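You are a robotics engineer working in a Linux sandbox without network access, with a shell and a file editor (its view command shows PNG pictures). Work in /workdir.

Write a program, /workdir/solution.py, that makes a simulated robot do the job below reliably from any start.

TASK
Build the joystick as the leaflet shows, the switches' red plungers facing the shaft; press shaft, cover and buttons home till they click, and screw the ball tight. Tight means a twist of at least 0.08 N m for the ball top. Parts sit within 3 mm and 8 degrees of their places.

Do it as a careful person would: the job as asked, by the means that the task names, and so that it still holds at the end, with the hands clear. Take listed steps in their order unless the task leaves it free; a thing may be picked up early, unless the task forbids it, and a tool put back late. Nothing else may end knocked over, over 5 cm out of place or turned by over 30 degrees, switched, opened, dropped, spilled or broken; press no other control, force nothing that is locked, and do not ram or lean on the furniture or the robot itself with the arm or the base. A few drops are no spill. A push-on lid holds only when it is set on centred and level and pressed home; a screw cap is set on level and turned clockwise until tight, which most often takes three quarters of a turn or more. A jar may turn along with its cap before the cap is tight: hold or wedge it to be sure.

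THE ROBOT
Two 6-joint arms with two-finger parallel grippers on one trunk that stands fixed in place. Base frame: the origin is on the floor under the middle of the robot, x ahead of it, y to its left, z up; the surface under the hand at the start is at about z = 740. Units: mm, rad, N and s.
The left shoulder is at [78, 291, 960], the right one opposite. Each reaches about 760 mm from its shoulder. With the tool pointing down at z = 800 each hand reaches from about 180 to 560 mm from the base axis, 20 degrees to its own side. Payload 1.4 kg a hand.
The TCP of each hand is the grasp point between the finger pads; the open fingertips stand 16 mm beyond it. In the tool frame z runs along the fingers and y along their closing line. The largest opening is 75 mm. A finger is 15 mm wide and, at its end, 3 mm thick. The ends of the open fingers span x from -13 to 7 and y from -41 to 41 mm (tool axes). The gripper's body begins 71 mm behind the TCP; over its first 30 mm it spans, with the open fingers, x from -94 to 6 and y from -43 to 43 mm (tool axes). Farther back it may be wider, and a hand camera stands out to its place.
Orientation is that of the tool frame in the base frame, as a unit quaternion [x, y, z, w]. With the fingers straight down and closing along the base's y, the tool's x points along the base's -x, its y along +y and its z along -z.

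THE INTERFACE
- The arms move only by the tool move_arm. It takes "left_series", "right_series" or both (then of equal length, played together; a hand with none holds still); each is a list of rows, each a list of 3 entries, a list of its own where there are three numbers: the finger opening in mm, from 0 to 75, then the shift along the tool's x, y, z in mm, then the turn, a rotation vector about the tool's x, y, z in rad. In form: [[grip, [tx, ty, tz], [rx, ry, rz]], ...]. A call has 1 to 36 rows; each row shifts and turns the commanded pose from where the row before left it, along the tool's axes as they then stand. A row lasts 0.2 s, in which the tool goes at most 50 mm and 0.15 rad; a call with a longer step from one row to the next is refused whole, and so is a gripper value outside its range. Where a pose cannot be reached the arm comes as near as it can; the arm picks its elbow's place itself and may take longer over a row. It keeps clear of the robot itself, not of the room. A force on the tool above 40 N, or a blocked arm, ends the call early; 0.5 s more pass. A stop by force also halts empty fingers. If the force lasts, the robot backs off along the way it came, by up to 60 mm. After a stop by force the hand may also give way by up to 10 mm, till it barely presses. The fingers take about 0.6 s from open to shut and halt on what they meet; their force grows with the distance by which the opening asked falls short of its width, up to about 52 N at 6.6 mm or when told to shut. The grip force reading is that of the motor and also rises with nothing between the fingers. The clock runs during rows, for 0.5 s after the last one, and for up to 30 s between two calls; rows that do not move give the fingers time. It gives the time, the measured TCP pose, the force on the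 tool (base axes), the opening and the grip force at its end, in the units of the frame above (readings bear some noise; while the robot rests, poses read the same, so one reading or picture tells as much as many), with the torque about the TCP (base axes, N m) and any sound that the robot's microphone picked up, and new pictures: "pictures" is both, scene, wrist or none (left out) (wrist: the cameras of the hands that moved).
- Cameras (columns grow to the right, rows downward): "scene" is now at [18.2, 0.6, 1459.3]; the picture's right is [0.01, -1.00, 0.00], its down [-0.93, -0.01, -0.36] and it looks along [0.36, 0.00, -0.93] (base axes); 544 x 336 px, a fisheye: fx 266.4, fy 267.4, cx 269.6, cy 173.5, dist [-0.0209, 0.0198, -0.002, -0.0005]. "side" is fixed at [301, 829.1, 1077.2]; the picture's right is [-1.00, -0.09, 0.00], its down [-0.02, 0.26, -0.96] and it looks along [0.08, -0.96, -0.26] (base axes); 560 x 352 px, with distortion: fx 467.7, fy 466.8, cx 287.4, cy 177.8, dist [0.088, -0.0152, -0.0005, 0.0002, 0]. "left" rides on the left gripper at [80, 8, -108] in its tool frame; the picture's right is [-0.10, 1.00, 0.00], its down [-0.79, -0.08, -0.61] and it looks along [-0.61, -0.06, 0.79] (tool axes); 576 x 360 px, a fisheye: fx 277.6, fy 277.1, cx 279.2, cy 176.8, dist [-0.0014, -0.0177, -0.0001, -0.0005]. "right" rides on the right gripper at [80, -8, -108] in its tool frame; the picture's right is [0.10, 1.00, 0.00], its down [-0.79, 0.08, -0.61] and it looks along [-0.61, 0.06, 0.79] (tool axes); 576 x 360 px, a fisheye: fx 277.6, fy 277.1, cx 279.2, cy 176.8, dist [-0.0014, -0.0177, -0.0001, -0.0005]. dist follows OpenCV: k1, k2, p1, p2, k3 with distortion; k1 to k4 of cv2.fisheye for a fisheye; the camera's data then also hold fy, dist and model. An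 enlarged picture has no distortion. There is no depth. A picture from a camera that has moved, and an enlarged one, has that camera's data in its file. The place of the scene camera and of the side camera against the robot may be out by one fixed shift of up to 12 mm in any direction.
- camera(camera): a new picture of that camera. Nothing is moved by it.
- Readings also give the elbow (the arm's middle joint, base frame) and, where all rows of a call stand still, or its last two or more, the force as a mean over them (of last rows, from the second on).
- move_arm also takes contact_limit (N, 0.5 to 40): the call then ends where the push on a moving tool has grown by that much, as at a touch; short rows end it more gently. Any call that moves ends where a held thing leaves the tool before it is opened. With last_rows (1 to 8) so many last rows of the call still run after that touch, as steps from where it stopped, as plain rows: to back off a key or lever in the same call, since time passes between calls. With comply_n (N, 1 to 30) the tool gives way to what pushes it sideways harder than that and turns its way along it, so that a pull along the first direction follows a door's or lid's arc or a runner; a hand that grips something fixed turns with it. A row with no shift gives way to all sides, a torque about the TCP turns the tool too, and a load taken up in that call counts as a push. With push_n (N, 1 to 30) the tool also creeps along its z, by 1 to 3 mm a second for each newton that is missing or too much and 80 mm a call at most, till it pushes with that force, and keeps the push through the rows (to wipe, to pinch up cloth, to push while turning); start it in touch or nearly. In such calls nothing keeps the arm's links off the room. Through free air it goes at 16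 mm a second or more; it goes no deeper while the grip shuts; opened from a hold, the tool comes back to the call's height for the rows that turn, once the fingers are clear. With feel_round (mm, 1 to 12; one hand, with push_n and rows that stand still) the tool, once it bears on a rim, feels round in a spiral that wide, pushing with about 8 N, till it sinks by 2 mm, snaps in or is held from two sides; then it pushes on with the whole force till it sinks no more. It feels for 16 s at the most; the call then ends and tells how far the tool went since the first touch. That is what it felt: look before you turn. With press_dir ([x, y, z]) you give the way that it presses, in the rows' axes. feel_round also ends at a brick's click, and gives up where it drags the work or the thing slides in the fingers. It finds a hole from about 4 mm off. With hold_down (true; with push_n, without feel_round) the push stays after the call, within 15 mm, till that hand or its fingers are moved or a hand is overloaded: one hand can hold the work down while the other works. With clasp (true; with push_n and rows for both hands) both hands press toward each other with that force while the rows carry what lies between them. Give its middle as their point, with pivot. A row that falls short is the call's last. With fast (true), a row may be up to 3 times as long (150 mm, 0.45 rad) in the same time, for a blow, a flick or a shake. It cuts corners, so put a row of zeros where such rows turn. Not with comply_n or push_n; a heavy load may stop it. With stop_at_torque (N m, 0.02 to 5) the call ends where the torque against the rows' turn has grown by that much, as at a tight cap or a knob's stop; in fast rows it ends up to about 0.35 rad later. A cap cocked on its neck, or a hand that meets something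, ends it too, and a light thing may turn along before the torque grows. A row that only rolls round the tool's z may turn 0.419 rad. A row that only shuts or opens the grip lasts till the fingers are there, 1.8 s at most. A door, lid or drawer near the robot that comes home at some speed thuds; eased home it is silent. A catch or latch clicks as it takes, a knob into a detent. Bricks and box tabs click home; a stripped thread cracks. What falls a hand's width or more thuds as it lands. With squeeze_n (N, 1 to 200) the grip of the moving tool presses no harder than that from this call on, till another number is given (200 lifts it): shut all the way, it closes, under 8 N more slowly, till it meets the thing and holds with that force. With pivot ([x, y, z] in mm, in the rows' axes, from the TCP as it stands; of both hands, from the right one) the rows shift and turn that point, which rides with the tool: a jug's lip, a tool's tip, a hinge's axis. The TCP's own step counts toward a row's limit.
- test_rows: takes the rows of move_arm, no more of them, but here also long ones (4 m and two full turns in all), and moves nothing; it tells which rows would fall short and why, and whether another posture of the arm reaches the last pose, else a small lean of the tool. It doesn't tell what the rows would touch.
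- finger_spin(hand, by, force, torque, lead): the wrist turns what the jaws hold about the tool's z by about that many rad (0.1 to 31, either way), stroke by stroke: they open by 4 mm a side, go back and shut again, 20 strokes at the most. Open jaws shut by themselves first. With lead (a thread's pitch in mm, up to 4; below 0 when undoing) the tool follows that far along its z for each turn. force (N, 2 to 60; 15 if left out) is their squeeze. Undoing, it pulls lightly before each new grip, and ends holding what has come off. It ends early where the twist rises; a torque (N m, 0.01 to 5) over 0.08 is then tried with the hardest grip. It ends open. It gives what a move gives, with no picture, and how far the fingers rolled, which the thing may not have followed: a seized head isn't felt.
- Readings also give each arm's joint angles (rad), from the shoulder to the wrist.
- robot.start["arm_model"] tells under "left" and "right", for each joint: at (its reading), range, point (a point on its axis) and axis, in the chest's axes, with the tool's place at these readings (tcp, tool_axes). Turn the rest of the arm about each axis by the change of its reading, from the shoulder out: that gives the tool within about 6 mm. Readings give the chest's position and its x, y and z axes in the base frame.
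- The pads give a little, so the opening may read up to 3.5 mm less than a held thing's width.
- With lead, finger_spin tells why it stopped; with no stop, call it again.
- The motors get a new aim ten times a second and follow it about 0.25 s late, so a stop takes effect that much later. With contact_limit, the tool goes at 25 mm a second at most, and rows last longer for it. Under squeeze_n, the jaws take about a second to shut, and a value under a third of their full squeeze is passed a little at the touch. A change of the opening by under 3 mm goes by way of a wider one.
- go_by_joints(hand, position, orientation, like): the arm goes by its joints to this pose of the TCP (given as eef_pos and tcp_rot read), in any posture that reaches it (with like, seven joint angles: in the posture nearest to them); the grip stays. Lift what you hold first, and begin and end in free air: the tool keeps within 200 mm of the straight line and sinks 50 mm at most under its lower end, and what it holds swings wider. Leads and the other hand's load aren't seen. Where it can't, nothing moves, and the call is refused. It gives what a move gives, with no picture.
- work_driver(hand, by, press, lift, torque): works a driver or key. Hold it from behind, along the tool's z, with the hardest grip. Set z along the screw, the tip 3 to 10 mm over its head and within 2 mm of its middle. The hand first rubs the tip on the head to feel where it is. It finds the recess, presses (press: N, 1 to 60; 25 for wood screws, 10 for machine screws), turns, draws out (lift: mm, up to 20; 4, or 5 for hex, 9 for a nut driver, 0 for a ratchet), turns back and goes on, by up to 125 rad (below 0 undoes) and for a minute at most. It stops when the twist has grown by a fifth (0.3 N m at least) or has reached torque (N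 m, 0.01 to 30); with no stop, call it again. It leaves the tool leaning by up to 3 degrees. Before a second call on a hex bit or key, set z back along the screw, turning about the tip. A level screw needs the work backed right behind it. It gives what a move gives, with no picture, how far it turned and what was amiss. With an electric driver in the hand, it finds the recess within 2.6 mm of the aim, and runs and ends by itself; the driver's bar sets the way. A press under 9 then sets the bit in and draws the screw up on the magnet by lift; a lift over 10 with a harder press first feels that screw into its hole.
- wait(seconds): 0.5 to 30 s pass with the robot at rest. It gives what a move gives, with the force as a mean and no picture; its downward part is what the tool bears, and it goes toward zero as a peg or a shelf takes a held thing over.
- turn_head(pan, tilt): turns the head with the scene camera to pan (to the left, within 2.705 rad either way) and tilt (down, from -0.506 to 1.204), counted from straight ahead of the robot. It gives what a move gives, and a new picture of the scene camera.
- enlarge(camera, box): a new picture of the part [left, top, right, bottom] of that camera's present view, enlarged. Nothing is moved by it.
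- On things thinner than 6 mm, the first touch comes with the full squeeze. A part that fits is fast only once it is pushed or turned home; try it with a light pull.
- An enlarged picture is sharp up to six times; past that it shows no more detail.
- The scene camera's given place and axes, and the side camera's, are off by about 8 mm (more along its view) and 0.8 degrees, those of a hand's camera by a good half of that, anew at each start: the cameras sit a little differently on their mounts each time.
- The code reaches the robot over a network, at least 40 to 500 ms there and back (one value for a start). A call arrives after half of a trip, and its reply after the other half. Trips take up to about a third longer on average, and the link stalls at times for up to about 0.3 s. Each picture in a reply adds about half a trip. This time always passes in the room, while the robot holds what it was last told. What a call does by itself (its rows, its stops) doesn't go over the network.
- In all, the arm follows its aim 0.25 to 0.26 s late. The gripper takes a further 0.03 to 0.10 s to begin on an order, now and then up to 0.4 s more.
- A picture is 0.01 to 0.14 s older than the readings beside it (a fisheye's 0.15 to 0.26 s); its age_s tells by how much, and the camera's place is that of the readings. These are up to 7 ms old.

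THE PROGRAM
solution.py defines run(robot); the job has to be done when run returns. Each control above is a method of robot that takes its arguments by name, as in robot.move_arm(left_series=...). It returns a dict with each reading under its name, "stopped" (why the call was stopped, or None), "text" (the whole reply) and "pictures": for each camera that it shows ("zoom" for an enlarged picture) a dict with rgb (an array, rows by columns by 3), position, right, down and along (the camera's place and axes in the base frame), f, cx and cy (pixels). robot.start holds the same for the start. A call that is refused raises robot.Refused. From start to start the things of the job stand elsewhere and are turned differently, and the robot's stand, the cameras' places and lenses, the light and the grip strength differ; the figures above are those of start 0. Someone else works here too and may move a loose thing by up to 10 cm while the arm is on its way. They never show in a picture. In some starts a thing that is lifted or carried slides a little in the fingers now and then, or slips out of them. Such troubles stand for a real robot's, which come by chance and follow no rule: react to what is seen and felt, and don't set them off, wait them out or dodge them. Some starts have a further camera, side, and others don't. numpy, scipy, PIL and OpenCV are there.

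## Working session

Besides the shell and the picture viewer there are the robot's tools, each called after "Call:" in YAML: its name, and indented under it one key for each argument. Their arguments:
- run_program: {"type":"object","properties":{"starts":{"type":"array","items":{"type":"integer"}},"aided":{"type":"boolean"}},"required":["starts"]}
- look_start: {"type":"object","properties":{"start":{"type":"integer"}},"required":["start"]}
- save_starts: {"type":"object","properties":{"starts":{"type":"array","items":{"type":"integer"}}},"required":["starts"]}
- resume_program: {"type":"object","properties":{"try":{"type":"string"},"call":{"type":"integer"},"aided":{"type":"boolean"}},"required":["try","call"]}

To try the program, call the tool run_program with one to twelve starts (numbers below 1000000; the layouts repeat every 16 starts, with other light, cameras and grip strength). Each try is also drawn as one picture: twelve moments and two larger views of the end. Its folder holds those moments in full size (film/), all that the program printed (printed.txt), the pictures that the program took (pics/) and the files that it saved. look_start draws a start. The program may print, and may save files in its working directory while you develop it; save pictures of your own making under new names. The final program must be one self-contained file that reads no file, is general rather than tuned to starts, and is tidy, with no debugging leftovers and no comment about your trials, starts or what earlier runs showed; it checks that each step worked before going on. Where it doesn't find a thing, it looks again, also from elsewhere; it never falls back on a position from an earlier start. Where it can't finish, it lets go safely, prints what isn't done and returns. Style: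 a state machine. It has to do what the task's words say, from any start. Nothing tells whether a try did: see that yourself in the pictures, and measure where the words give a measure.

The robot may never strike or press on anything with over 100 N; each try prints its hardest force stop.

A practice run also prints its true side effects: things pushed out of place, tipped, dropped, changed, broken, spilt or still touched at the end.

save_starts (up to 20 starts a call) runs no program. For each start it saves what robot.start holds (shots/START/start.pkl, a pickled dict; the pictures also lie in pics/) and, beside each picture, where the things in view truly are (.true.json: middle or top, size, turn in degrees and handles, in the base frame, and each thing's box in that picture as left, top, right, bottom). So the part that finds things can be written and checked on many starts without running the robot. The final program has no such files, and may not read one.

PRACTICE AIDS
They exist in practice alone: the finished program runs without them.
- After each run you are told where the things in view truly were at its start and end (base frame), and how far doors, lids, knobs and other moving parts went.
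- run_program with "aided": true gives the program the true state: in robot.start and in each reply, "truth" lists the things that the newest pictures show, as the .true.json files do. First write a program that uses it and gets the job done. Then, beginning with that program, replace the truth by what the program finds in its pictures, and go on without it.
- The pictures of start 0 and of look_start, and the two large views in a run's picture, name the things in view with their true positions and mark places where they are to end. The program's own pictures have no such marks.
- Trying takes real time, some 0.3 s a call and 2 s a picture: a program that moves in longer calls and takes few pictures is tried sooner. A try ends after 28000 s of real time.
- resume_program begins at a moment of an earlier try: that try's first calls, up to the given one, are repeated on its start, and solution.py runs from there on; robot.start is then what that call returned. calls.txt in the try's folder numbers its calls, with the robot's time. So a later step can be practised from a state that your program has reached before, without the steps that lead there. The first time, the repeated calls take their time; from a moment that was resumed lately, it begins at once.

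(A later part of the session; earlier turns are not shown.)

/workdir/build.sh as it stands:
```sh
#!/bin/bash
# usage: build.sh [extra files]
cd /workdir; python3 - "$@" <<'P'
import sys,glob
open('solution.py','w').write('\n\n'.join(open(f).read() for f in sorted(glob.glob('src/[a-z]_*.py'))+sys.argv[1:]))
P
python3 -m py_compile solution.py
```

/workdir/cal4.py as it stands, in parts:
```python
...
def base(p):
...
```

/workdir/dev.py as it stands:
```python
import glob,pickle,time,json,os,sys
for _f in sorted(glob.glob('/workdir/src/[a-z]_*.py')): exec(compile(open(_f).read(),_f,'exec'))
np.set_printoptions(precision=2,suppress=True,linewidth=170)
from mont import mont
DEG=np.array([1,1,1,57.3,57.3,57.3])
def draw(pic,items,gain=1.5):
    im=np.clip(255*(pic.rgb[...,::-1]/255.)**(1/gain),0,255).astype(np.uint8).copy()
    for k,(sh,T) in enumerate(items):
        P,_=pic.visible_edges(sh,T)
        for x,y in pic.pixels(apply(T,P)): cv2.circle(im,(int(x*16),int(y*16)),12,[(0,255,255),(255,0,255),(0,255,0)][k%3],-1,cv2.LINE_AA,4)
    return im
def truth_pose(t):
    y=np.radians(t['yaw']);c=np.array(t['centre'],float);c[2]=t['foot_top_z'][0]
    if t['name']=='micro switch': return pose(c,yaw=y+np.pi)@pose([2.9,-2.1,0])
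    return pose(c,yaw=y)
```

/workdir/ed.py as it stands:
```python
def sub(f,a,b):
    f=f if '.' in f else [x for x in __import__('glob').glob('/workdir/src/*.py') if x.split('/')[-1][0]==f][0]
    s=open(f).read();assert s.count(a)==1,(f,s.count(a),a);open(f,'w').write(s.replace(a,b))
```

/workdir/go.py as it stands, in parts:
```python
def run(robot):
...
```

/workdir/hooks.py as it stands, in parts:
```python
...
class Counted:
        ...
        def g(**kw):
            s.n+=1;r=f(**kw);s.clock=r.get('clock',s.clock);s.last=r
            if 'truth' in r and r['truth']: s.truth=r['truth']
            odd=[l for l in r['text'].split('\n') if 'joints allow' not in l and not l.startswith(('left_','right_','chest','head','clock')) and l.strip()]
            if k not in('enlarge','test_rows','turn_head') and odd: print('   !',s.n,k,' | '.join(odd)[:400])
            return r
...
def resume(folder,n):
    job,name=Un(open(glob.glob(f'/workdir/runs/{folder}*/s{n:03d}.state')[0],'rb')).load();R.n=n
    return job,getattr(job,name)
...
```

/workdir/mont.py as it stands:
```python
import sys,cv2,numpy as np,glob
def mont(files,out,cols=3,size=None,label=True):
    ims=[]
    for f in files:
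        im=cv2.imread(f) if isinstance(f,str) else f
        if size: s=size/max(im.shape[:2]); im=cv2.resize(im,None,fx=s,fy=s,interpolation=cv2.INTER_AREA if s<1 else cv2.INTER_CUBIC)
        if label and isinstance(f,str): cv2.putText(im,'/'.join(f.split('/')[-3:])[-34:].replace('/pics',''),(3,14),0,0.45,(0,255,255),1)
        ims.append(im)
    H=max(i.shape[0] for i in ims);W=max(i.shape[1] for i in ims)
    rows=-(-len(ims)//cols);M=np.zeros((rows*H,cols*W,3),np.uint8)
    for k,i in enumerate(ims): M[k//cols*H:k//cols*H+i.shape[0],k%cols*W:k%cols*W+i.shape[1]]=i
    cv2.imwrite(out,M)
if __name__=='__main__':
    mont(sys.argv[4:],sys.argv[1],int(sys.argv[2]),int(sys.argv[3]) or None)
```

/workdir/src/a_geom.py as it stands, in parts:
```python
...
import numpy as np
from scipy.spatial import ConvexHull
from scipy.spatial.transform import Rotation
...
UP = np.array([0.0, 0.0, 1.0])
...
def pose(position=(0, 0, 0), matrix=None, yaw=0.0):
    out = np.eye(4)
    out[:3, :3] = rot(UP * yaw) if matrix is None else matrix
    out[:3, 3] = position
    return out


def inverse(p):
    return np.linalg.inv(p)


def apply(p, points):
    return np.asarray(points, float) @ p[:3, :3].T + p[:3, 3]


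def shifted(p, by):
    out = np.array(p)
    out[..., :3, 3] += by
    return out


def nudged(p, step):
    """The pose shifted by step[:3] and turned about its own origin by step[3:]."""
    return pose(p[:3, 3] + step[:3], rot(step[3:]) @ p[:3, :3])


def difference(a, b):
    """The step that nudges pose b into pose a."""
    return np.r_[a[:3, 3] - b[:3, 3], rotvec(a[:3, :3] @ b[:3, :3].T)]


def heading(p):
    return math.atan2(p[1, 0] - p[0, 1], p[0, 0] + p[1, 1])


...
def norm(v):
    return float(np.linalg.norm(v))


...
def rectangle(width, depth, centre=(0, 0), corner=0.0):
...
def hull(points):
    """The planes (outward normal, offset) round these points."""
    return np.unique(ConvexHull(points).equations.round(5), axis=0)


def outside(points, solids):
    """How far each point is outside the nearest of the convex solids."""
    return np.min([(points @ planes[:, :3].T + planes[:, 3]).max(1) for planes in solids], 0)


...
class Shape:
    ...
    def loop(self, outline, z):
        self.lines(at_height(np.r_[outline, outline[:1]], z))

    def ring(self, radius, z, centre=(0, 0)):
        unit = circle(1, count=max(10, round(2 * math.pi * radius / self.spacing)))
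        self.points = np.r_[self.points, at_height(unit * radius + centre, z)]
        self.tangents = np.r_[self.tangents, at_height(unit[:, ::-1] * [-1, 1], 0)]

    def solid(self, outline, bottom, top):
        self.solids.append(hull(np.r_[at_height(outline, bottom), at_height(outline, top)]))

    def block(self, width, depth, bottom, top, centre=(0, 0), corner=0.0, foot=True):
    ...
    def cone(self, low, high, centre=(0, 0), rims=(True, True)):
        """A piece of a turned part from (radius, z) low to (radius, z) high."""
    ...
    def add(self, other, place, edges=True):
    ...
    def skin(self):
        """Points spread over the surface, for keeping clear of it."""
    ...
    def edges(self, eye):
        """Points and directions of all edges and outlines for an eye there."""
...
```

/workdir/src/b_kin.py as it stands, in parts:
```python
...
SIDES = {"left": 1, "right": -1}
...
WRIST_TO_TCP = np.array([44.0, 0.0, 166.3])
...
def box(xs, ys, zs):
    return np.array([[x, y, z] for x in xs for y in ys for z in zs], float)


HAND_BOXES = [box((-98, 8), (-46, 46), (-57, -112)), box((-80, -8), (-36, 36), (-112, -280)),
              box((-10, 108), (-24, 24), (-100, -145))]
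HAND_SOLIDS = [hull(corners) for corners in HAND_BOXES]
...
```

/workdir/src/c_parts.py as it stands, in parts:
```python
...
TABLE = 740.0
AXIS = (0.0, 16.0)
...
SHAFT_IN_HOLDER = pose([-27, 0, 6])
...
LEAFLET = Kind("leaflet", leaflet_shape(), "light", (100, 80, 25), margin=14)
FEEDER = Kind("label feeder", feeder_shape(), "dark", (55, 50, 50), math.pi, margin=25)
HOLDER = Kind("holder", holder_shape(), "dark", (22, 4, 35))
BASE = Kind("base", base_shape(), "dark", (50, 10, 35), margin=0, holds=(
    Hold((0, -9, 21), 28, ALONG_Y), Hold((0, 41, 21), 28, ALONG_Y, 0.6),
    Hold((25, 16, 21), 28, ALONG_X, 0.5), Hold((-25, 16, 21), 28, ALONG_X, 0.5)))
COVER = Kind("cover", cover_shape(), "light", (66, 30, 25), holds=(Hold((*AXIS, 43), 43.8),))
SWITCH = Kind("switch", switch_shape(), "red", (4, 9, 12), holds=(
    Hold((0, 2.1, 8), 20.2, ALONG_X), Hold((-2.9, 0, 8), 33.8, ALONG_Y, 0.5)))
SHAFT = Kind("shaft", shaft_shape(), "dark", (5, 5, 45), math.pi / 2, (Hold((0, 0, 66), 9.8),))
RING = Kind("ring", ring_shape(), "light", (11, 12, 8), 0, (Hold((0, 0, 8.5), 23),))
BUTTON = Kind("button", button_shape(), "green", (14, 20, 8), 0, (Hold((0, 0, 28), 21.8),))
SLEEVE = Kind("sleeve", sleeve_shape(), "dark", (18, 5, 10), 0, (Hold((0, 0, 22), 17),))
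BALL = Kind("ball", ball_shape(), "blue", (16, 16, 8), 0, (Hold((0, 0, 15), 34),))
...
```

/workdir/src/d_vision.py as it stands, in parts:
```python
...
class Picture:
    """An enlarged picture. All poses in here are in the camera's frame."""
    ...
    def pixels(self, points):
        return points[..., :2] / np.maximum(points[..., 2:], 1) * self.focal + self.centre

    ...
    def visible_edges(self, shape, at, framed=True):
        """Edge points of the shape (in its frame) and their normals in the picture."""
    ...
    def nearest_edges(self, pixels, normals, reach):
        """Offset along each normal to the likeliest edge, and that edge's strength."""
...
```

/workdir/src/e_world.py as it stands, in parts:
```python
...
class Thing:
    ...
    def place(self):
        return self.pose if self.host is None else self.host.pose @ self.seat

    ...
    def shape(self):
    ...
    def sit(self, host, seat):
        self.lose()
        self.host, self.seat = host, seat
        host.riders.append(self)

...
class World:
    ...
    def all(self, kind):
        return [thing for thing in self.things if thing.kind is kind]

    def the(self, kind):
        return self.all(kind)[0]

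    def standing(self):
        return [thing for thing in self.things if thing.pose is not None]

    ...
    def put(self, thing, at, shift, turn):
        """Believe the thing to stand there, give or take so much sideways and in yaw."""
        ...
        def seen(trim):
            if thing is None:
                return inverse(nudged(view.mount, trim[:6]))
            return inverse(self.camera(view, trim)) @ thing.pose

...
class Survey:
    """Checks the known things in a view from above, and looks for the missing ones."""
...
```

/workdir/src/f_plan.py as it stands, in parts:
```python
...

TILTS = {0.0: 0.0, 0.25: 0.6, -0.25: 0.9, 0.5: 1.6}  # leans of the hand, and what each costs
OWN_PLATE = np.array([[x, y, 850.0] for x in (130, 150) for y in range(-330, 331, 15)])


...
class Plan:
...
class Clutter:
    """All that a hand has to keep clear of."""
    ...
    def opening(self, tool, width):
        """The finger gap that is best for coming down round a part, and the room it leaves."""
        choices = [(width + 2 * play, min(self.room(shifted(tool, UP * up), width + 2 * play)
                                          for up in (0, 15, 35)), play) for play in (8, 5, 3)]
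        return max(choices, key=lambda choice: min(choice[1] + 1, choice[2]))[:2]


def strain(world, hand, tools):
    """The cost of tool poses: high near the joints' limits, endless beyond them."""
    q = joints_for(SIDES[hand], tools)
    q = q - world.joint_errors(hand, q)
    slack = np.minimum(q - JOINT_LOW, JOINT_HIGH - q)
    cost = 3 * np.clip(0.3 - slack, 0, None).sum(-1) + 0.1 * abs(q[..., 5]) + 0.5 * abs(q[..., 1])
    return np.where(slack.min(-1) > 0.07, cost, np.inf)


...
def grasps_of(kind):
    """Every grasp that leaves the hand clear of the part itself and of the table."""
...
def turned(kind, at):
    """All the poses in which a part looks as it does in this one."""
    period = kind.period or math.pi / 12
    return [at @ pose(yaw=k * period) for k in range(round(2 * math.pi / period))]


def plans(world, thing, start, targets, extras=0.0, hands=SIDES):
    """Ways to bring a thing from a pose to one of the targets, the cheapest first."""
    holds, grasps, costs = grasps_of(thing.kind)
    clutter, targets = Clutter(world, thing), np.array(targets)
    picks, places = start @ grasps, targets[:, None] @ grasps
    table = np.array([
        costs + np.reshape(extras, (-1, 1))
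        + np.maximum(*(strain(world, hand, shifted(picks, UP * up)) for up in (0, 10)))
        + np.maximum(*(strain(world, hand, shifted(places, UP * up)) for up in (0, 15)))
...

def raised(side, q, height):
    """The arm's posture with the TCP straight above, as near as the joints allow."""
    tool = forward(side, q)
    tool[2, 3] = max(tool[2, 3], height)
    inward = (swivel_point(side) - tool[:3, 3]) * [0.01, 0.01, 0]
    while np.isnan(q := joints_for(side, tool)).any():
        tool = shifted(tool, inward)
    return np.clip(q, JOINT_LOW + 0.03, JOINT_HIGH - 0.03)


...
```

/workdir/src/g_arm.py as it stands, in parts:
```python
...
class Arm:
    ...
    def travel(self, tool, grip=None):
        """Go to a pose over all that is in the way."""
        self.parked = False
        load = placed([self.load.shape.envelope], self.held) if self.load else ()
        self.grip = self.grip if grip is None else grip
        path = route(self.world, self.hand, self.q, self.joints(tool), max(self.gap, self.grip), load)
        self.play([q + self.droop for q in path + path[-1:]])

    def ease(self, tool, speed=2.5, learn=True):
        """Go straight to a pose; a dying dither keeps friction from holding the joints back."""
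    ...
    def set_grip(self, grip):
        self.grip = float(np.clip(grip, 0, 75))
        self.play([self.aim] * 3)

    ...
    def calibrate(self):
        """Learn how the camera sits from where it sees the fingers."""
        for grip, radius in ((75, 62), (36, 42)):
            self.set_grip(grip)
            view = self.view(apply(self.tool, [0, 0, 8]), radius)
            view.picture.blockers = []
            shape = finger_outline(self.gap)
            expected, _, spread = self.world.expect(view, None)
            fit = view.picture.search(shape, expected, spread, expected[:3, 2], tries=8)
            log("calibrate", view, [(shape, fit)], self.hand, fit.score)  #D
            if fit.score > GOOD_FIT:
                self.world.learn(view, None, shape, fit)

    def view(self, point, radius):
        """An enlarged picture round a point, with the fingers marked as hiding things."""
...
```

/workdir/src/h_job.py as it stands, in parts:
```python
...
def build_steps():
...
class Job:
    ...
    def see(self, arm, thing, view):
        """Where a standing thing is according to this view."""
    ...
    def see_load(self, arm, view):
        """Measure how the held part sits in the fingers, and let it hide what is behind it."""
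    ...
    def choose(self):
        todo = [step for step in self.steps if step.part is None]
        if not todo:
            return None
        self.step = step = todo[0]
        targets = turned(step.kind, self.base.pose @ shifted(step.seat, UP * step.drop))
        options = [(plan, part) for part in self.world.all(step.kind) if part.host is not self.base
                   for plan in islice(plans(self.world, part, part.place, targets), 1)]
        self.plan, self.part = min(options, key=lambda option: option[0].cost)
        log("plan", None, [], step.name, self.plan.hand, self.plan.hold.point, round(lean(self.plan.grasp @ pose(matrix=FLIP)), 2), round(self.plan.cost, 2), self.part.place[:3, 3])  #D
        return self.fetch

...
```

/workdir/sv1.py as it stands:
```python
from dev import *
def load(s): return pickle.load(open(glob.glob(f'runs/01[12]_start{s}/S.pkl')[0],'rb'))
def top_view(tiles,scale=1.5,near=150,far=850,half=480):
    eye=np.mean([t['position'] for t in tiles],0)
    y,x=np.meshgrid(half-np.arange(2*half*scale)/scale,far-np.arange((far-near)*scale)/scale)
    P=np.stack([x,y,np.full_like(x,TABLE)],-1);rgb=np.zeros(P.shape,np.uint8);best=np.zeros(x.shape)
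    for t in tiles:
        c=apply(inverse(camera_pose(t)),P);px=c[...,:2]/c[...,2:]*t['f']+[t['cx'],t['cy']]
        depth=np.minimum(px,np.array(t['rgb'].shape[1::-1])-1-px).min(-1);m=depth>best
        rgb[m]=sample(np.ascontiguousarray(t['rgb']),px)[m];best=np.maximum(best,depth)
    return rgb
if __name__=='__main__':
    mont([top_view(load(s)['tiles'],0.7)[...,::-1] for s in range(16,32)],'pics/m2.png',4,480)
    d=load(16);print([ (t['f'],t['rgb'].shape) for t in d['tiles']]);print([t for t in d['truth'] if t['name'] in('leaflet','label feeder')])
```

Call:
resume_program:
  try: "016_start0"
  call: 22
  aided: true

```text
start 0: the program ran to its end; ended at 87 s after 117 calls; force stops 0; side effects: js base is still touched; picture: runs/019_start0/film.png
truly, at the start (base frame, mm): joystick base middle [356.0, 22.0, 756.0], turned -113.0 degrees; micro switch middle [246.0, -57.0, 745.0], turned 68.0 degrees; micro switch middle [225.0, -131.0, 745.0], turned 61.0 degrees; micro switch middle [498.0, 88.0, 745.0], turned 84.0 degrees; micro switch middle [212.0, 12.0, 745.0], turned -93.0 degrees; actuator ring middle [476.0, -25.0, 746.0], turned -29.0 degrees; dust sleeve middle [334.0, -97.0, 756.0], turned -6.0 degrees; steel shaft middle [411.0, -91.0, 791.0], turned -89.0 degrees; joystick cover middle [430.0, 205.0, 764.0], turned 142.0 degrees; fire button middle [231.0, 74.0, 754.0], turned -118.0 degrees; fire button middle [248.0, 221.0, 754.0], turned -172.0 degrees; ball top middle [296.0, -184.0, 757.0], turned 57.0 degrees; parts holder middle [412.0, -118.0, 748.0], turned -89.0 degrees; address label middle [463.0, 385.0, 815.0], turned -90.0 degrees; label feeder middle [507.0, 385.0, 777.0], turned -90.0 degrees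; leaflet middle [657.0, 70.0, 873.0], turned -96.0 degrees
truly, at the end (base frame, mm): joystick base middle [351.0, 28.0, 759.0], turned -113.0 degrees; micro switch middle [246.0, -57.0, 745.0], turned 68.0 degrees; micro switch middle [225.0, -131.0, 745.0], turned 61.0 degrees; micro switch middle [498.0, 88.0, 745.0], turned 84.0 degrees; micro switch middle [212.0, 12.0, 745.0], turned -93.0 degrees; actuator ring middle [476.0, -25.0, 746.0], turned -29.0 degrees; dust sleeve middle [334.0, -97.0, 756.0], turned -6.0 degrees; steel shaft middle [411.0, -91.0, 791.0], turned -89.0 degrees; joystick cover middle [430.0, 205.0, 764.0], turned 142.0 degrees; fire button middle [231.0, 74.0, 754.0], turned -118.0 degrees; fire button middle [248.0, 221.0, 754.0], turned -172.0 degrees; ball top middle [296.0, -184.0, 757.0], turned 57.0 degrees; parts holder middle [412.0, -118.0, 748.0], turned -89.0 degrees; leaflet middle [657.0, 70.0, 873.0], turned -96.0 degrees; address label middle [463.0, 385.0, 815.0], turned -90.0 degrees; label feeder middle [507.0, 385.0, 777.0], turned -90.0 degrees
truly, parts that move: brown mailer right inner wall turns from 90 (shut) to 0 (open) degrees: 0 at the start, 0 to 0 on the way, 0 at the end; brown mailer right wall top turns from 90 (shut) to 0 (open) degrees: 0 at the start, 0 to 0 on the way, 0 at the end; brown mailer right front ear turns from 90 (shut) to 0 (open) degrees: -0 at the start, -0 to -0 on the way, -0 at the end; brown mailer right outer wall turns from 90 (shut) to 0 (open) degrees: -0 at the start, -0 to -0 on the way, -0 at the end
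y0 t0 -150:280 -120:280 -90:240 -60:225 -30:205 0:205 30:205 60:225 90:j 120:j 150:j
y0 t-0.25 -150:- -120:280 -90:240 -60:215 -30:205 0:205 30:205 60:215 90:j 120:j 150:j
y200 t0 -150:j -120:280 -90:240 -60:225 -30:215 0:240 30:225 60:225 90:240 120:j 150:j
y200 t-0.25 -150:- -120:280 -90:240 -60:215 -30:205 0:205 30:205 60:215 90:240 120:j 150:j
left Hold(point=(0, -9, 21), width=28, yaws=(1.5707963267948966, -1.5707963267948966), cost=0.0, pad=array([-0.5,  0. , 10.3]))
 25 see base 0.92 868 [ 1.3 -2.4  0.4 -0.1 -0.1  0.2]
 27 see base 0.92 826 [-0.2  0.4 -0.   0.1 -0.   0.1]
 28 down [ 0.   0.5  0.6  0.1 -0.  -0.1] [-0.   5.1 -3.1  0.8  0.1  1.3]
 29 grip 27.9 28 [-0.9  0.6  0.3  0.1  0.1 -0.2]
 30 lifted 27.9 [ 2.3 -1.8 -6.7]
27.9 [0.3, 0.3, -6.9] [{'name': 'joystick base', 'centre': [352.0, 27.0, 758.0], 'size': [96.0, 132.0, 33.0], 'yaw': -113.0, 'tilt': 1, 'foot_top_z': [740.0, 777.0]}]
27.9 [-0.2, 0.5, -6.5] [{'name': 'joystick base', 'centre': [351.0, 28.0, 759.0], 'size': [96.0, 132.0, 33.0], 'yaw': -113.0, 'tilt': 2, 'foot_top_z': [740.0, 777.0]}]
```

```bash
cd /workdir
python3 - <<'E'
from ed import sub
sub('b','box((-10, 108), (-24, 24), (-100, -145))','box((0, 96), (-22, 22), (-93, -124))')
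sub('f','''TILTS = {0.0: 0.0, 0.25: 0.6, -0.25: 0.9, 0.5: 1.6}  # leans of the hand, and what each costs
OWN_PLATE = np.array([[x, y, 850.0] for x in (130, 150) for y in range(-330, 331, 15)])
''','''# Leans of the hand toward where its camera looks, and what each costs.
TILTS = {0.0: 0.0, 0.2: 0.5, -0.2: 0.8, 0.38: 1.2, -0.37: 1.6, 0.55: 2.0, 0.8: 3.0, 1.05: 4.0}
OWN_FRONT = 150.0  # the robot's own mounting plate ends here; it would also block the camera
OWN_PLATE = np.mgrid[OWN_FRONT:OWN_FRONT + 1, -390:391:15, 830:921:15].reshape(3, -1).T
''')
sub('f','''    return np.where(slack.min(-1) > 0.07, cost, np.inf)
''','''    wrist = tools @ [-WRIST_TO_TCP[0], 0, -110, 1]
    return np.where((slack.min(-1) > 0.07) & (wrist[..., 0] > OWN_FRONT + 97), cost, np.inf)
''')
s=open('src/f_plan.py').read()
a=s.index('def plans(');b=s.index('def raised(')
s=s[:a]+'''class Transfer:
    """The ways of bringing a thing from a pose to one of several targets."""

    def __init__(self, world, thing, start, targets):
        self.holds, self.grasps, costs = grasps_of(thing.kind)
        self.clutter, self.targets = Clutter(world, thing), np.array(targets)
        picks = start @ self.grasps
        costs = costs + self.strains(world, picks)
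        for k in np.flatnonzero(np.isfinite(costs).any(0)):
            costs[:, k] += self.crowding(picks[k], k)
        self.table = costs[:, None] + self.strains(world, self.targets[:, None] @ self.grasps)

    @staticmethod
    def strains(world, tools):
        return np.array([np.maximum(*(strain(world, hand, shifted(tools, UP * up))
                                      for up in (0, 12))) for hand in SIDES])

    def crowding(self, tool, k):
        room = self.clutter.opening(tool, self.holds[k].width)[1]
        return np.inf if room < 0 else 0.15 * max(0, 9 - room)

    def plans(self, extras=0.0):
        """The plans, cheapest first; extras are further costs of the targets."""
        table = self.table + np.reshape(extras, (-1, 1))
        waiting = []
        for order, index in enumerate(np.argsort(table, axis=None)[:600]):
            hand, target, k = np.unravel_index(index, table.shape)
            cost = table[hand, target, k]
            if cost == np.inf:
                break
            while waiting and (waiting[0][0] < cost + 0.3 or len(waiting) > 25):
                yield heapq.heappop(waiting)[2]
            cost += self.crowding(self.targets[target] @ self.grasps[k], k)
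            if cost < np.inf:
                plan = Plan(list(SIDES)[hand], self.holds[k], self.grasps[k],
                            self.targets[target], cost)
                heapq.heappush(waiting, (cost, order, plan))
        yield from (plan for _, _, plan in sorted(waiting))


def footprint(shape, at):
    return cv2.convexHull(apply(at, shape.skin)[:, :2].astype(np.float32))[:, 0]


def depth_in(outline, points):
    """How far the points lie inside a convex outline; below zero outside it."""
    return -outside(points[:, :2], [ConvexHull(outline).equations[:, [0, 1, 2]]])


def free_spots(world, thing, avoid=None):
    """Poses on the bench where a thing can be set down, and what each costs."""
    others = Clutter(world, thing).points[:, :2]
    grid = np.mgrid[280:521:20, -300:301:20].reshape(2, -1).T.astype(float)
    radius = np.linalg.norm(thing.kind.shape.skin[:, :2], axis=1).max()
    room = cKDTree(others).query(grid)[0] - radius
    if avoid is not None:
        room = np.minimum(room, -depth_in(avoid, grid) - radius)
    good = (room > 8) & (depth_in(world.bench, grid) > 0.8 * radius + 15)
    cost = 0.04 * np.clip(40 - room, 0, None) + np.linalg.norm(grid - thing.place[:2, 3], axis=1) / 400
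    yaws = np.arange(12) * math.pi / 6
    return ([pose([*spot, TABLE], yaw=yaw) for spot in grid[good] for yaw in yaws],
            np.repeat(cost[good], len(yaws)))


def relay_plans(world, thing, seat, avoid=None):
    """Plans that set a thing down where it can be taken up again for its seat."""
    spots, costs = free_spots(world, thing, avoid)
    if spots:
        onward = Transfer(world, thing, seat, spots).table.min((0, 2))
        yield from Transfer(world, thing, thing.place, spots).plans(costs + onward)


'''+s[b:]
open('src/f_plan.py','w').write(s)
sub('a','''def outside(points, solids):
    """How far each point is outside the nearest of the convex solids."""
    return np.min([(points @ planes[:, :3].T + planes[:, 3]).max(1) for planes in solids], 0)''','''def outside(points, solids):
    """How far each point is outside the nearest of the convex solids."""
    return np.min([(planes[:, :-1] @ points.T + planes[:, -1:]).max(0) for planes in solids], 0)''')
sub('f','ConvexHull(outline).equations[:, [0, 1, 2]]','hull(outline)')
sub('a','from scipy.spatial import ConvexHull','from scipy.spatial import ConvexHull, cKDTree')
sub('h','''        options = [(plan, part) for part in self.world.all(step.kind) if part.host is not self.base
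                   for plan in islice(plans(self.world, part, part.place, targets), 1)]
''','''        options = [(plan, part) for part in self.world.all(step.kind) if part.host is not self.base
                   for plan in islice(Transfer(self.world, part, part.place, targets).plans(), 1)]
''')
E
cat > pl1.py <<'E'
import sv1
from dev import *
exec(open('hooks.py').read().split('def checkpoint')[0].split('class Counted')[0])
NAMES={'joystick base':BASE,'micro switch':SWITCH,'actuator ring':RING,'dust sleeve':SLEEVE,'joystick cover':COVER,'fire button':BUTTON,'ball top':BALL,'parts holder':HOLDER,'leaflet':LEAFLET,'label feeder':FEEDER}
def world_of(s):
    f=f'/tmp/w{s}.pkl'
    if not os.path.exists(f):
        d=sv1.load(s);w=World();w.the(SHAFT).sit(w.the(HOLDER),SHAFT_IN_HOLDER);Survey(w,top_view(d['tiles'])).run()
        e=np.mean([min([truth_pose(x) for x in d['truth'] if NAMES.get(x['name']) is t.kind],key=lambda T:norm(T[:3,3]-t.pose[:3,3]))[:2,3]-t.pose[:2,3] for t in w.standing() if t.kind.holds],0)
        pickle.dump(([None if t.pose is None else shifted(t.pose,[*e,0]) for t in w.things],w.bench+e.astype(np.float32),d['truth']),open(f,'wb'))
    P,b,tr=pickle.load(open(f,'rb'));w=World();w.the(SHAFT).sit(w.the(HOLDER),SHAFT_IN_HOLDER);w.bench=b
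    for t,p in zip(w.things,P):
        if p is None: continue
        c=[truth_pose(x) for x in tr if NAMES.get(x['name']) is t.kind]
        t.pose=min(c,key=lambda T:norm(T[:3,3]-p[:3,3])) if c and t.kind is not LEAFLET else p
    return w
def tilt(p): return round(math.asin(np.clip(-p.grasp[2,0],-1,1)),2)
if __name__=='__main__':
  for s in map(int,sys.argv[1:]):
    w=world_of(s);base=w.the(BASE);t0=time.time();o=f'{s%16:2d}'
    for step in build_steps():
        seat=base.pose@shifted(step.seat,UP*step.drop);parts=[p for p in w.all(step.kind) if p.host is not base]
        op=[(pl,p) for p in parts for pl in islice(Transfer(w,p,p.place,turned(step.kind,seat)).plans(),1)]
        if not op and step.kind is not SHAFT:
            op=[(pl,p) for p in parts[:1] for pl in islice(relay_plans(w,p,seat),1)]
            if op:
                pl,p=op[0];o+=f' [{pl.hand[0]}{tilt(pl)}';p.pose=pl.target;op=[(pl,p) for pl in islice(Transfer(w,p,p.place,turned(step.kind,seat)).plans(),1)]
        if not op: o+=f' {step.name[:2]}:NONE';parts[0].sit(base,step.seat);continue
        pl,p=min(op,key=lambda x:x[0].cost);o+=f' {step.name[:2]}:{pl.hand[0]}{tilt(pl) or ""}({pl.cost:.1f})';p.sit(base,step.seat)
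    print(o,f'{time.time()-t0:.0f}s',flush=True)
E
export OMP_NUM_THREADS=1 OPENBLAS_NUM_THREADS=1; (python3 pl1.py 16 17 18 19 20 21 22 23 > /tmp/a.txt 2>&1 &  python3 pl1.py 24 25 26 27 28 29 30 31 > /tmp/b.txt 2>&1; wait); cat /tmp/a.txt /tmp/b.txt
```

```text
 0 sw:r(1.9) sw:l(2.3) sw:r-0.37(5.7) sw:r-0.2(3.0) sh:r(0.9) ri:r(1.8) co:l(0.9) bu:l(1.1) bu:l(1.2) sl:r(0.8) ba:r(0.8) 20s
 1 sw:l(2.1) sw:l(3.1) sw:r0.2(3.0) sw:NONE sh:l(0.8) ri:r(1.6) co:l(0.9) bu:l(1.2) bu:l(1.2) sl:r(1.4) ba:l(0.7) 22s
 2 sw:r(2.1) sw:r(2.6) sw:r0.38(3.8) sw:r-0.2(4.2) sh:r(0.9) ri:r(1.3) [l-0.0 co:r(1.1) bu:r(1.9) bu:r0.55(3.7) sl:r(0.8) ba:r0.38(2.0) 30s
 3 sw:l(2.4) sw:r(3.1) sw:NONE sw:NONE sh:r0.38(2.1) ri:l(1.5) co:l(1.1) bu:l(1.5) bu:r(1.6) sl:r0.38(1.9) ba:r0.55(3.3) 18s
 4 sw:r0.2(2.5) sw:r0.2(2.6) sw:r0.2(3.0) [l0.38 sw:r(2.1) sh:r(1.2) ri:r(1.7) co:l-0.2(2.4) bu:r0.38(2.9) bu:r0.38(3.5) sl:r(1.0) ba:r(1.2) 27s
 5 sw:r(1.8) sw:r(1.7) sw:r(2.2) sw:r(2.2) sh:r(0.7) ri:r(1.1) co:l(1.2) bu:r(1.3) bu:r(1.4) sl:r(0.6) ba:r(0.6) 15s
 6 sw:r(2.0) sw:r(2.0) sw:r0.2(2.8) sw:r0.2(2.6) sh:r0.2(1.6) ri:r(1.5) co:l0.2(1.6) bu:l(1.5) bu:l(1.5) sl:r(1.3) ba:r0.38(2.3) 13s
 7 sw:l0.2(2.6) sw:r0.2(2.8) sw:r0.38(3.6) [l0.55 sw:l(2.2) sh:r0.38(2.2) ri:l(1.6) co:l(1.2) bu:l(1.4) bu:l(1.4) sl:l(1.2) ba:r0.55(2.9) 13s
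 8 sw:r(2.0) sw:r(2.1) sw:l0.2(3.0) sw:r0.55(5.0) sh:r(1.2) ri:r(2.0) co:l(1.1) bu:r(1.5) bu:l(1.4) sl:l(1.0) ba:l0.55(2.9) 18s
 9 sw:l(2.0) sw:l0.38(3.6) sw:l(2.3) [r-0.0 sw:l(2.3) sh:l(1.2) ri:r0.38(3.3) co:l(1.0) bu:l(1.3) bu:l(1.3) sl:l(1.1) ba:l(1.0) 24s
10 sw:l(2.2) sw:l0.2(2.6) sw:l0.2(3.1) sw:l0.2(3.4) sh:l0.38(2.1) ri:l0.55(3.9) co:l0.38(2.3) bu:l(1.6) bu:l0.55(3.8) sl:l(1.1) ba:l(1.4) 20s
11 sw:l0.2(2.8) sw:r0.38(3.4) sw:l0.38(4.3) [r0.38 sw:l0.38(3.6) sh:r0.55(2.8) ri:l0.38(3.2) co:l-0.2(2.5) bu:l(1.5) bu:l(1.9) sl:l0.38(2.2) ba:r0.55(2.9) 16s
12 sw:l0.38(3.0) sw:l0.38(3.3) sw:l(2.7) sw:l0.55(5.7) sh:l1.05(4.9) ri:l0.38(3.0) co:l-0.2(2.6) bu:l0.55(3.7) bu:l0.55(3.9) sl:l0.38(2.6) ba:l0.38(2.2) 16s
13 sw:r(2.5) sw:l0.2(2.7) sw:r(2.6) [l0.2 sw:r(2.3) sh:r(1.0) ri:r(1.4) co:l(1.3) bu:r(1.3) bu:r(1.4) sl:r(1.0) ba:r0.38(2.0) 22s
14 sw:r0.2(2.2) sw:r(2.0) sw:r0.2(2.6) [r-0.2 sw:r(1.7) sh:r(1.0) ri:r(1.4) co:l(1.0) bu:l(1.5) bu:l(1.5) sl:l(0.9) ba:r0.38(1.9) 15s
15 sw:r(2.0) sw:r(2.0) sw:r(2.0) sw:r(2.3) sh:r(0.9) ri:r-0.2(2.8) co:l(1.0) bu:r(1.2) bu:l(1.4) sl:r-0.2(2.2) ba:l(1.2) 13s
```

```bash
cd /workdir && python3 - <<'E'
from ed import sub
sub('h','''        self.plan, self.part = min(options, key=lambda option: option[0].cost)
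''','''        if not options or min(plan.cost for plan, _ in options) > 4.5 and step.kind is not SHAFT:
            self.step = None
            options = [(plan, part) for part in self.world.all(step.kind) if part.host is not self.base
                       for plan in islice(relay_plans(self.world, part, targets[0]), 1)]
        self.plan, self.part = min(options, key=lambda option: option[0].cost)
''')
sub('h','''        return self.carry

''','''        return self.carry if self.step else self.set_down

    def set_down(self):
        arm, part, target = self.arm, self.part, self.plan.target
        arm.travel(shifted(target, UP * 20) @ inverse(arm.held))
        self.see_load(arm, arm.view(apply(arm.tool, arm.held[:3, 3]), 45))
        arm.ease(shifted(target, UP * -2) @ inverse(arm.held), learn=False)
        self.world.put(part, pose([*(arm.tool @ arm.held)[:2, 3], TABLE], yaw=heading(arm.tool @ arm.held)), 3, 0.1)
        arm.set_grip(Clutter(self.world, part).opening(arm.tool, self.plan.hold.width)[0])
        arm.load = None
        arm.ease(shifted(arm.tool, UP * 30), 5, learn=False)
        self.see(arm, part, arm.view(part.pose[:3, 3], 45))
        return self.choose

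''')
E
tail -4 runs/017*/calls.txt; ls runs/017*/*.state
cat > go.py <<'E'
def run(robot):
    global R
    R=Counted(robot);job,st=resume('017',63);job.run(job.choose)
E
./build.sh hooks.py go.py
```

```text
62 151.5 s move_arm
63 151.6 s enlarge
64 159.8 s move_arm
65 159.9 s enlarge
runs/017_start0/s030.state
runs/017_start0/s039.state
runs/017_start0/s041.state
runs/017_start0/s043.state
runs/017_start0/s044.state
runs/017_start0/s052.state
runs/017_start0/s053.state
runs/017_start0/s058.state
runs/017_start0/s060.state
runs/017_start0/s062.state
runs/017_start0/s063.state
```

Call:
resume_program:
  try: "017_start0"
  call: 63
  aided: true

```text
start 0: the program crashed; ended at 288 s after 57 calls; force stops 0; side effects: js switch3 is still touched; picture: runs/020_start0/film.png
truly, at the start (base frame, mm): joystick base middle [356.0, 22.0, 756.0], turned -113.0 degrees; micro switch middle [246.0, -57.0, 745.0], turned 68.0 degrees; micro switch middle [225.0, -131.0, 745.0], turned 61.0 degrees; micro switch middle [498.0, 88.0, 745.0], turned 84.0 degrees; micro switch middle [212.0, 12.0, 745.0], turned -93.0 degrees; actuator ring middle [476.0, -25.0, 746.0], turned -29.0 degrees; dust sleeve middle [334.0, -97.0, 756.0], turned -6.0 degrees; steel shaft middle [411.0, -91.0, 791.0], turned -89.0 degrees; joystick cover middle [430.0, 205.0, 764.0], turned 142.0 degrees; fire button middle [231.0, 74.0, 754.0], turned -118.0 degrees; fire button middle [248.0, 221.0, 754.0], turned -172.0 degrees; ball top middle [296.0, -184.0, 757.0], turned 57.0 degrees; parts holder middle [412.0, -118.0, 748.0], turned -89.0 degrees; address label middle [463.0, 385.0, 815.0], turned -90.0 degrees; label feeder middle [507.0, 385.0, 777.0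], turned -90.0 degrees; leaflet middle [657.0, 70.0, 873.0], turned -96.0 degrees
truly, at the end (base frame, mm): joystick base middle [356.0, 22.0, 756.0], turned -113.0 degrees; micro switch middle [390.0, 5.0, 769.0], turned -113.0 degrees; micro switch middle [351.0, 28.0, 769.0], turned 67.0 degrees; micro switch middle [360.0, -4.0, 769.0], turned 157.0 degrees; micro switch middle [383.0, 36.0, 769.0], turned -24.0 degrees; actuator ring middle [476.0, -25.0, 746.0], turned -29.0 degrees; dust sleeve middle [334.0, -97.0, 756.0], turned -6.0 degrees; steel shaft middle [411.0, -91.0, 791.0], turned -89.0 degrees; joystick cover middle [430.0, 205.0, 764.0], turned 142.0 degrees; fire button middle [231.0, 74.0, 754.0], turned -118.0 degrees; fire button middle [248.0, 221.0, 754.0], turned -172.0 degrees; ball top middle [296.0, -184.0, 757.0], turned 57.0 degrees; parts holder middle [412.0, -118.0, 748.0], turned -89.0 degrees; leaflet middle [657.0, 70.0, 873.0], turned -96.0 degrees; address label middle [463.0, 385.0, 815.0], turned -90.0 degrees; label feeder middle [507.0, 385.0, 777.0], turned -90.0 degrees
truly, parts that move: brown mailer right inner wall turns from 90 (shut) to 0 (open) degrees: 0 at the start, 0 to 0 on the way, 0 at the end; brown mailer right wall top turns from 90 (shut) to 0 (open) degrees: 0 at the start, 0 to 0 on the way, 0 at the end; brown mailer right front ear turns from 90 (shut) to 0 (open) degrees: -0 at the start, -0 to -0 on the way, -0 at the end; brown mailer right outer wall turns from 90 (shut) to 0 (open) degrees: -0 at the start, -0 to -0 on the way, -0 at the end
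h', [351.0, 28.0, 769.0], 67.0, 0, [764.0, 774.0]), ('micro switch', [360.0, -4.0, 769.0], 157.0, 0, [764.0, 774.0])]
== choose call 94 clock 222 real 229
 94 plan switch 4 left (-2.9, 0, 8) 0.37 6.73 [216.2  17.  740. ]
== fetch call 94 clock 222 real 230
 96 see switch 0.76 290 [-1.5 -0.1  0.9  0.1 -0.1  0.7]
 98 see switch 0.69 289 [0.  0.1 0.8 0.1 0.2 0.2]
 99 down [-0.4  0.2  0.3  0.2  0.   0.2] [ 1.   8.2 -6.4  0.7 -0.4  3.4]
100 grip 33.2 33.8 [-0.9  0.2  0.4  0.2  0.1  0.1]
101 lifted 32.9 [-0.1 -0.2 -3. ]
== set_down call 101 clock 242 real 253
103 load switch 0.86 237 [-0.3  0.1 -0.  -0.5  0.9  0. ] -0.96
107 see switch 0.75 290 [ 0.2  0.2 -1.6  0.2  0.3 -0.7]
== choose call 107 clock 257 real 276
107 plan switch 4 left (0, 2.1, 8) 0.0 1.74 [281.4 301.8 739.6]
== fetch call 107 clock 257 real 276
109 see switch 0.76 270 [ 2.6 -0.3 -1.1  0.1  0.4  0.2]
111 see switch 0.74 266 [ 1.1  0.1 -0.5  0.   0.1  0.6]
112 down [ 1.1  0.2 -0.1  0.  -0.1 -0.2] [-1.4  4.3 -1.   1.2 -0.4  6.4]
113 grip 19.6 20.2 [ 0.8  0.5 -0.1 -0.  -0.  -0.1]
114 lifted 19.6 [-0.8  0.  -2.9]
== carry call 114 clock 272 real 291
== insert call 115 clock 275 real 296
116 load switch 0.87 244 [-0.5 -0.   0.  -0.   0.5  0. ] 1.18
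116 see base 0.69 1287 [ 0.8 -0.6 -1.1  0.1 -0.   0.3]
118 load switch 0.82 238 [-0.1  0.2 -0.  -0.2 -0.3  0. ] 0.36
118 see base 0.58 902 [ 0.2 -0.4 -0.3 -0.2 -0.1 -0. ]
118 hover [-0.4  0.4 13.8  0.3 -0.3  0.4] [-1.1  6.9 -6.   4.1 -0.3  4.8]
119 sunk [-0.4  0.1  3.5 -0.  -0.1  0.1] [-0.4 -0.3  1. ] 
120 load switch 0.73 243 [-0.1 -0.3  0.  -0.2 -0.1  0.2] 0.29
120 see base 0.53 810 [-0.2 -0.6 -0.3 -0.1 -0.1  0. ]
Traceback (most recent call last):
  File "solution.py", line 1617, in run
    R=Counted(robot);job,st=resume('017',63);job.run(job.choose)
                                             ~~~~~~~^^^^^^^^^^^^
  File "solution.py", line 1365, in run
    state = state()
  File "solution.py", line 1519, in insert
    seat = self.look_at_seat(45)
  File "solution.py", line 1505, in look_at_seat
    return self.see(arm, self.base, view) @ self.seat
           ~~~~~~~~^^^^^^^^^^^^^^^^^^^^^^
  File "solution.py", line 1390, in see
    raise Trouble(f"the {thing.kind.name} is not where it was")
<run_path>.Trouble: the base is not where it was
```

```bash
cd /workdir && grep -E "hover|sunk|seen|check|grip|plan" runs/020*/printed.txt | head -24 | cut -c1-150; python3 mont.py pics/m2.png 2 800 runs/020*/v{120,116}_see.jpg
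```

```text
 63 plan switch 3 left (-2.9, 0, 8) 0.2 4.62 [245.7 -54.9 740. ]
 69 grip 32.9 33.8 [ 0.4 -0.2 -0.1 -0.1 -0.3 -0.1]
 76 plan switch 3 left (0, 2.1, 8) 0.0 1.92 [281.8 138.  739.8]
 82 grip 19.8 20.2 [-0.2  0.1 -0.4 -0.1  0.3 -0.1]
 87 hover [ 0.3  0.4 15.3  0.4 -0.4  0.6] [-1.   5.2 -4.4  1.7  0.5  6. ]
 88 sunk [-0.   0.3  2.9  0.   0.1  0.2] [ 1.  -0.1  2.2] 
 89 seen [-0.1 -0.  -0.5 -0.2  0.4 -0.5]
== check call 93 clock 222 real 225
 94 check switch 3 0.75 [ 0.2  0.5  0.   0.6 -0.1  1.2]
 94 plan switch 4 left (-2.9, 0, 8) 0.37 6.73 [216.2  17.  740. ]
100 grip 33.2 33.8 [-0.9  0.2  0.4  0.2  0.1  0.1]
107 plan switch 4 left (0, 2.1, 8) 0.0 1.74 [281.4 301.8 739.6]
113 grip 19.6 20.2 [ 0.8  0.5 -0.1 -0.  -0.  -0.1]
118 hover [-0.4  0.4 13.8  0.3 -0.3  0.4] [-1.1  6.9 -6.   4.1 -0.3  4.8]
119 sunk [-0.4  0.1  3.5 -0.  -0.1  0.1] [-0.4 -0.3  1. ] 
```

View /workdir/pics/m2.png

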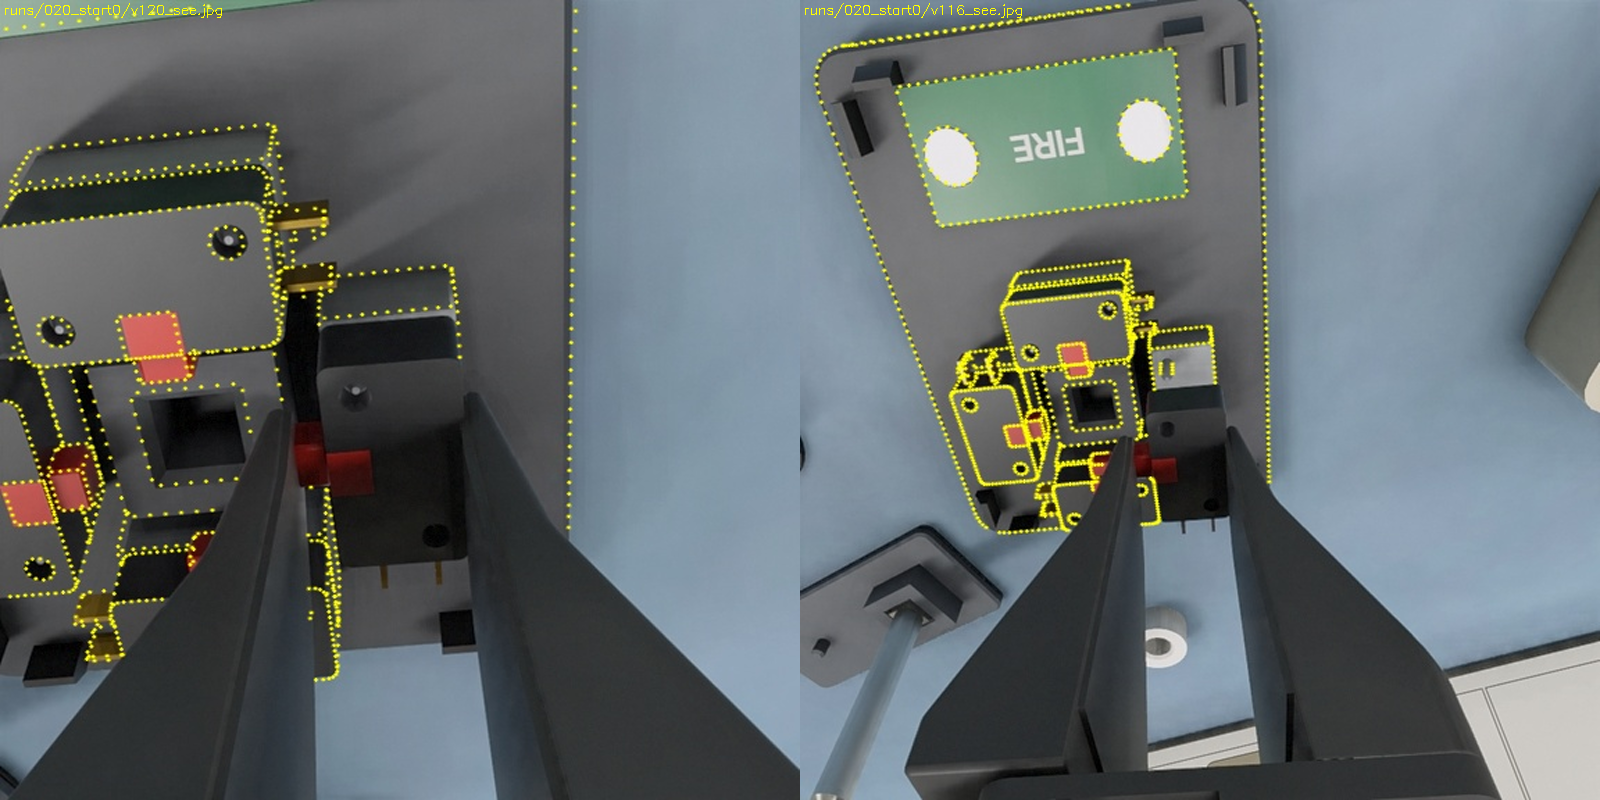

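```bash
cd /workdir && cat > bundle.py <<'E'
from dev import *
def loadpic(f):
    d=pickle.load(open(f,'rb'));C=d['read']
    p=Picture(dict(rgb=cv2.imdecode(d['rgb'],1),f=d['f'],cx=d['centre'][0],cy=d['centre'][1],position=C[:3,3],right=C[:3,0],down=C[:3,1],along=C[:3,2]));p.blockers=d['blockers']
    return p,d
def bundle(fn,P,views,sd=None,reaches=(8,6,4,3,3,2,2,2),pose_sd=(2,2,2,.02,.02,.02)):
    names=list(P);x=np.array([P[k] for k in names],float);x0=x.copy();n=len(x);sd=np.array([(sd or {}).get(k,1.0) for k in names]);poses=[T.copy() for _,T in views]
    for reach in reaches:
        sh=fn(dict(zip(names,x)));shs=[fn(dict(zip(names,x+e*1e-4))) for e in np.eye(n)]
        N=n+6*len(views);H=np.zeros((N,N));g=np.zeros(N);H[:n,:n]=np.diag(1/sd**2);g[:n]=(x0-x)/sd**2;sc=[]
        for i,((pic,T0),T) in enumerate(zip(views,poses)):
            eye=inverse(T)[:3,3];allp=sh.edges(eye)[0];pts,nn=pic.visible_edges(sh,T)
            idx=cKDTree(allp).query(pts)[1];seen=apply(T,pts);off,st=pic.nearest_edges(pic.pixels(seen),nn,reach)
            pull=np.c_[nn,-(nn*seen[:,:2]).sum(1)/seen[:,2]]*pic.focal/seen[:,2:]
            J=np.zeros((len(pts),N));s=slice(n+6*i,n+6*i+6);J[:,s]=np.c_[pull,np.cross(seen-T[:3,3],pull)]
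            for k,o in enumerate(shs):
                q=o.edges(eye)[0]
                if len(q)==len(allp): J[:,k]=(((q-allp)[idx]/1e-4)@T[:3,:3].T*pull).sum(1)
            w=np.clip((st/pic.faint-1)/3,0,1)/(1+(off/(0.35*reach))**2)**2
            H+=J.T@(J*w[:,None]);g+=J.T@(w*off);pr=1/np.array(pose_sd)**2;H[s,s]+=np.diag(pr);g[s]+=pr*difference(T0,T);sc.append(((abs(off)<1.2)&(st>1.3*pic.faint)).mean())
        d=np.linalg.solve(H,g);x+=d[:n];poses=[nudged(T,d[n+6*i:n+6*i+6]) for i,T in enumerate(poses)]
    e=np.sqrt(np.diag(np.linalg.inv(H))[:n]);print(' '.join(f'{k}={v:.2f}±{s:.2f}' for k,v,s in zip(names,x,e)));print(np.array(sc))
    return dict(zip(names,x)),poses
E
cat > b1.py <<'E'
from bundle import *
def fn(p):
    s=Shape(2.0);s.block(96,132,p['b0'],p['b1'],corner=8);s.solid(rectangle(94,130,corner=7),10.3,p['top'])
    s.loop(rectangle(p['pw'],p['pd'],(0,p['py'])),p['pz'])
    for x in(22,-22): s.ring(p['pr'],p['qz'],(x,p['py']))
    s.block(p['sw'],p['sw'],p['top'],p['sz'],AXIS,foot=False);s.loop(rectangle(p['m'],p['m'],AXIS),p['sz']);s.loop(rectangle(p['i'],p['i'],AXIS),p['iz'])
    e=Shape(1.5);e.block(p['ew'],p['ed'],p['top']-24,0)
    for pin in[(10,4),(-10,-4)]: e.cone((1.48,0),(1.48,7.0),pin,rims=(False,False))
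    for k in range(4): s.add(e,pose([0,16,0],yaw=k*math.pi/2)@pose([0,-p['er'],24]))
    for sx in(1,-1):
        for sy in(1,-1):
            s.block(p['t'],p['la'],p['top'],p['gz'],(sx*p['ax'],sy*p['ay']));s.block(p['lb'],p['t'],p['top'],p['gz'],(sx*p['bx'],sy*p['by']))
    return s
V=[]
for f in['016*/v019','016*/v022','016*/v031','016*/v033','019*/v025','019*/v027','017*/v031']:
    p,d=loadpic(glob.glob(f'runs/{f}_see.pkl')[0]);V.append((p,d['poses'][0]@pose([0,0,-1])))
P=dict(b0=4.3,b1=11.3,top=13,pw=59.8,pd=27.8,py=-44,pz=13.9,pr=5.8,qz=14.7,sw=22.6,sz=24.5,m=13.6,i=10.6,iz=23,ew=28,ed=16,er=25,t=3,la=12.5,lb=10.5,gz=20,ax=42.5,ay=52,bx=34,by=60.5)
P,T=bundle(fn,P,V,dict(ax=3,ay=3,bx=3,by=3,gz=3,la=3,lb=3),(12,10,8,6,4,3,3,2,2,2))
mont([draw(p,[(fn(P),t)]) for (p,_),t in list(zip(V,T))[2:6]],'pics/m2.png',2,700)
E
export OMP_NUM_THREADS=1; python3 b1.py
```

```text
b0=4.58±0.10 b1=11.39±0.05 top=13.00±1.00 pw=59.67±0.05 pd=27.72±0.03 py=-44.00±0.02 pz=13.98±0.05 pr=5.81±0.02 qz=14.79±0.07 sw=22.70±0.04 sz=24.38±0.04 m=13.53±0.05 i=10.60±1.00 iz=23.00±1.00 ew=28.03±0.03 ed=16.01±0.02 er=24.99±0.01 t=3.21±0.05 la=10.21±0.08 lb=11.89±0.09 gz=19.88±0.09 ax=42.93±0.04 ay=52.01±0.04 bx=33.89±0.05 by=60.15±0.03
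[0.84 0.78 0.78 0.78 0.82 0.85 0.79]
```

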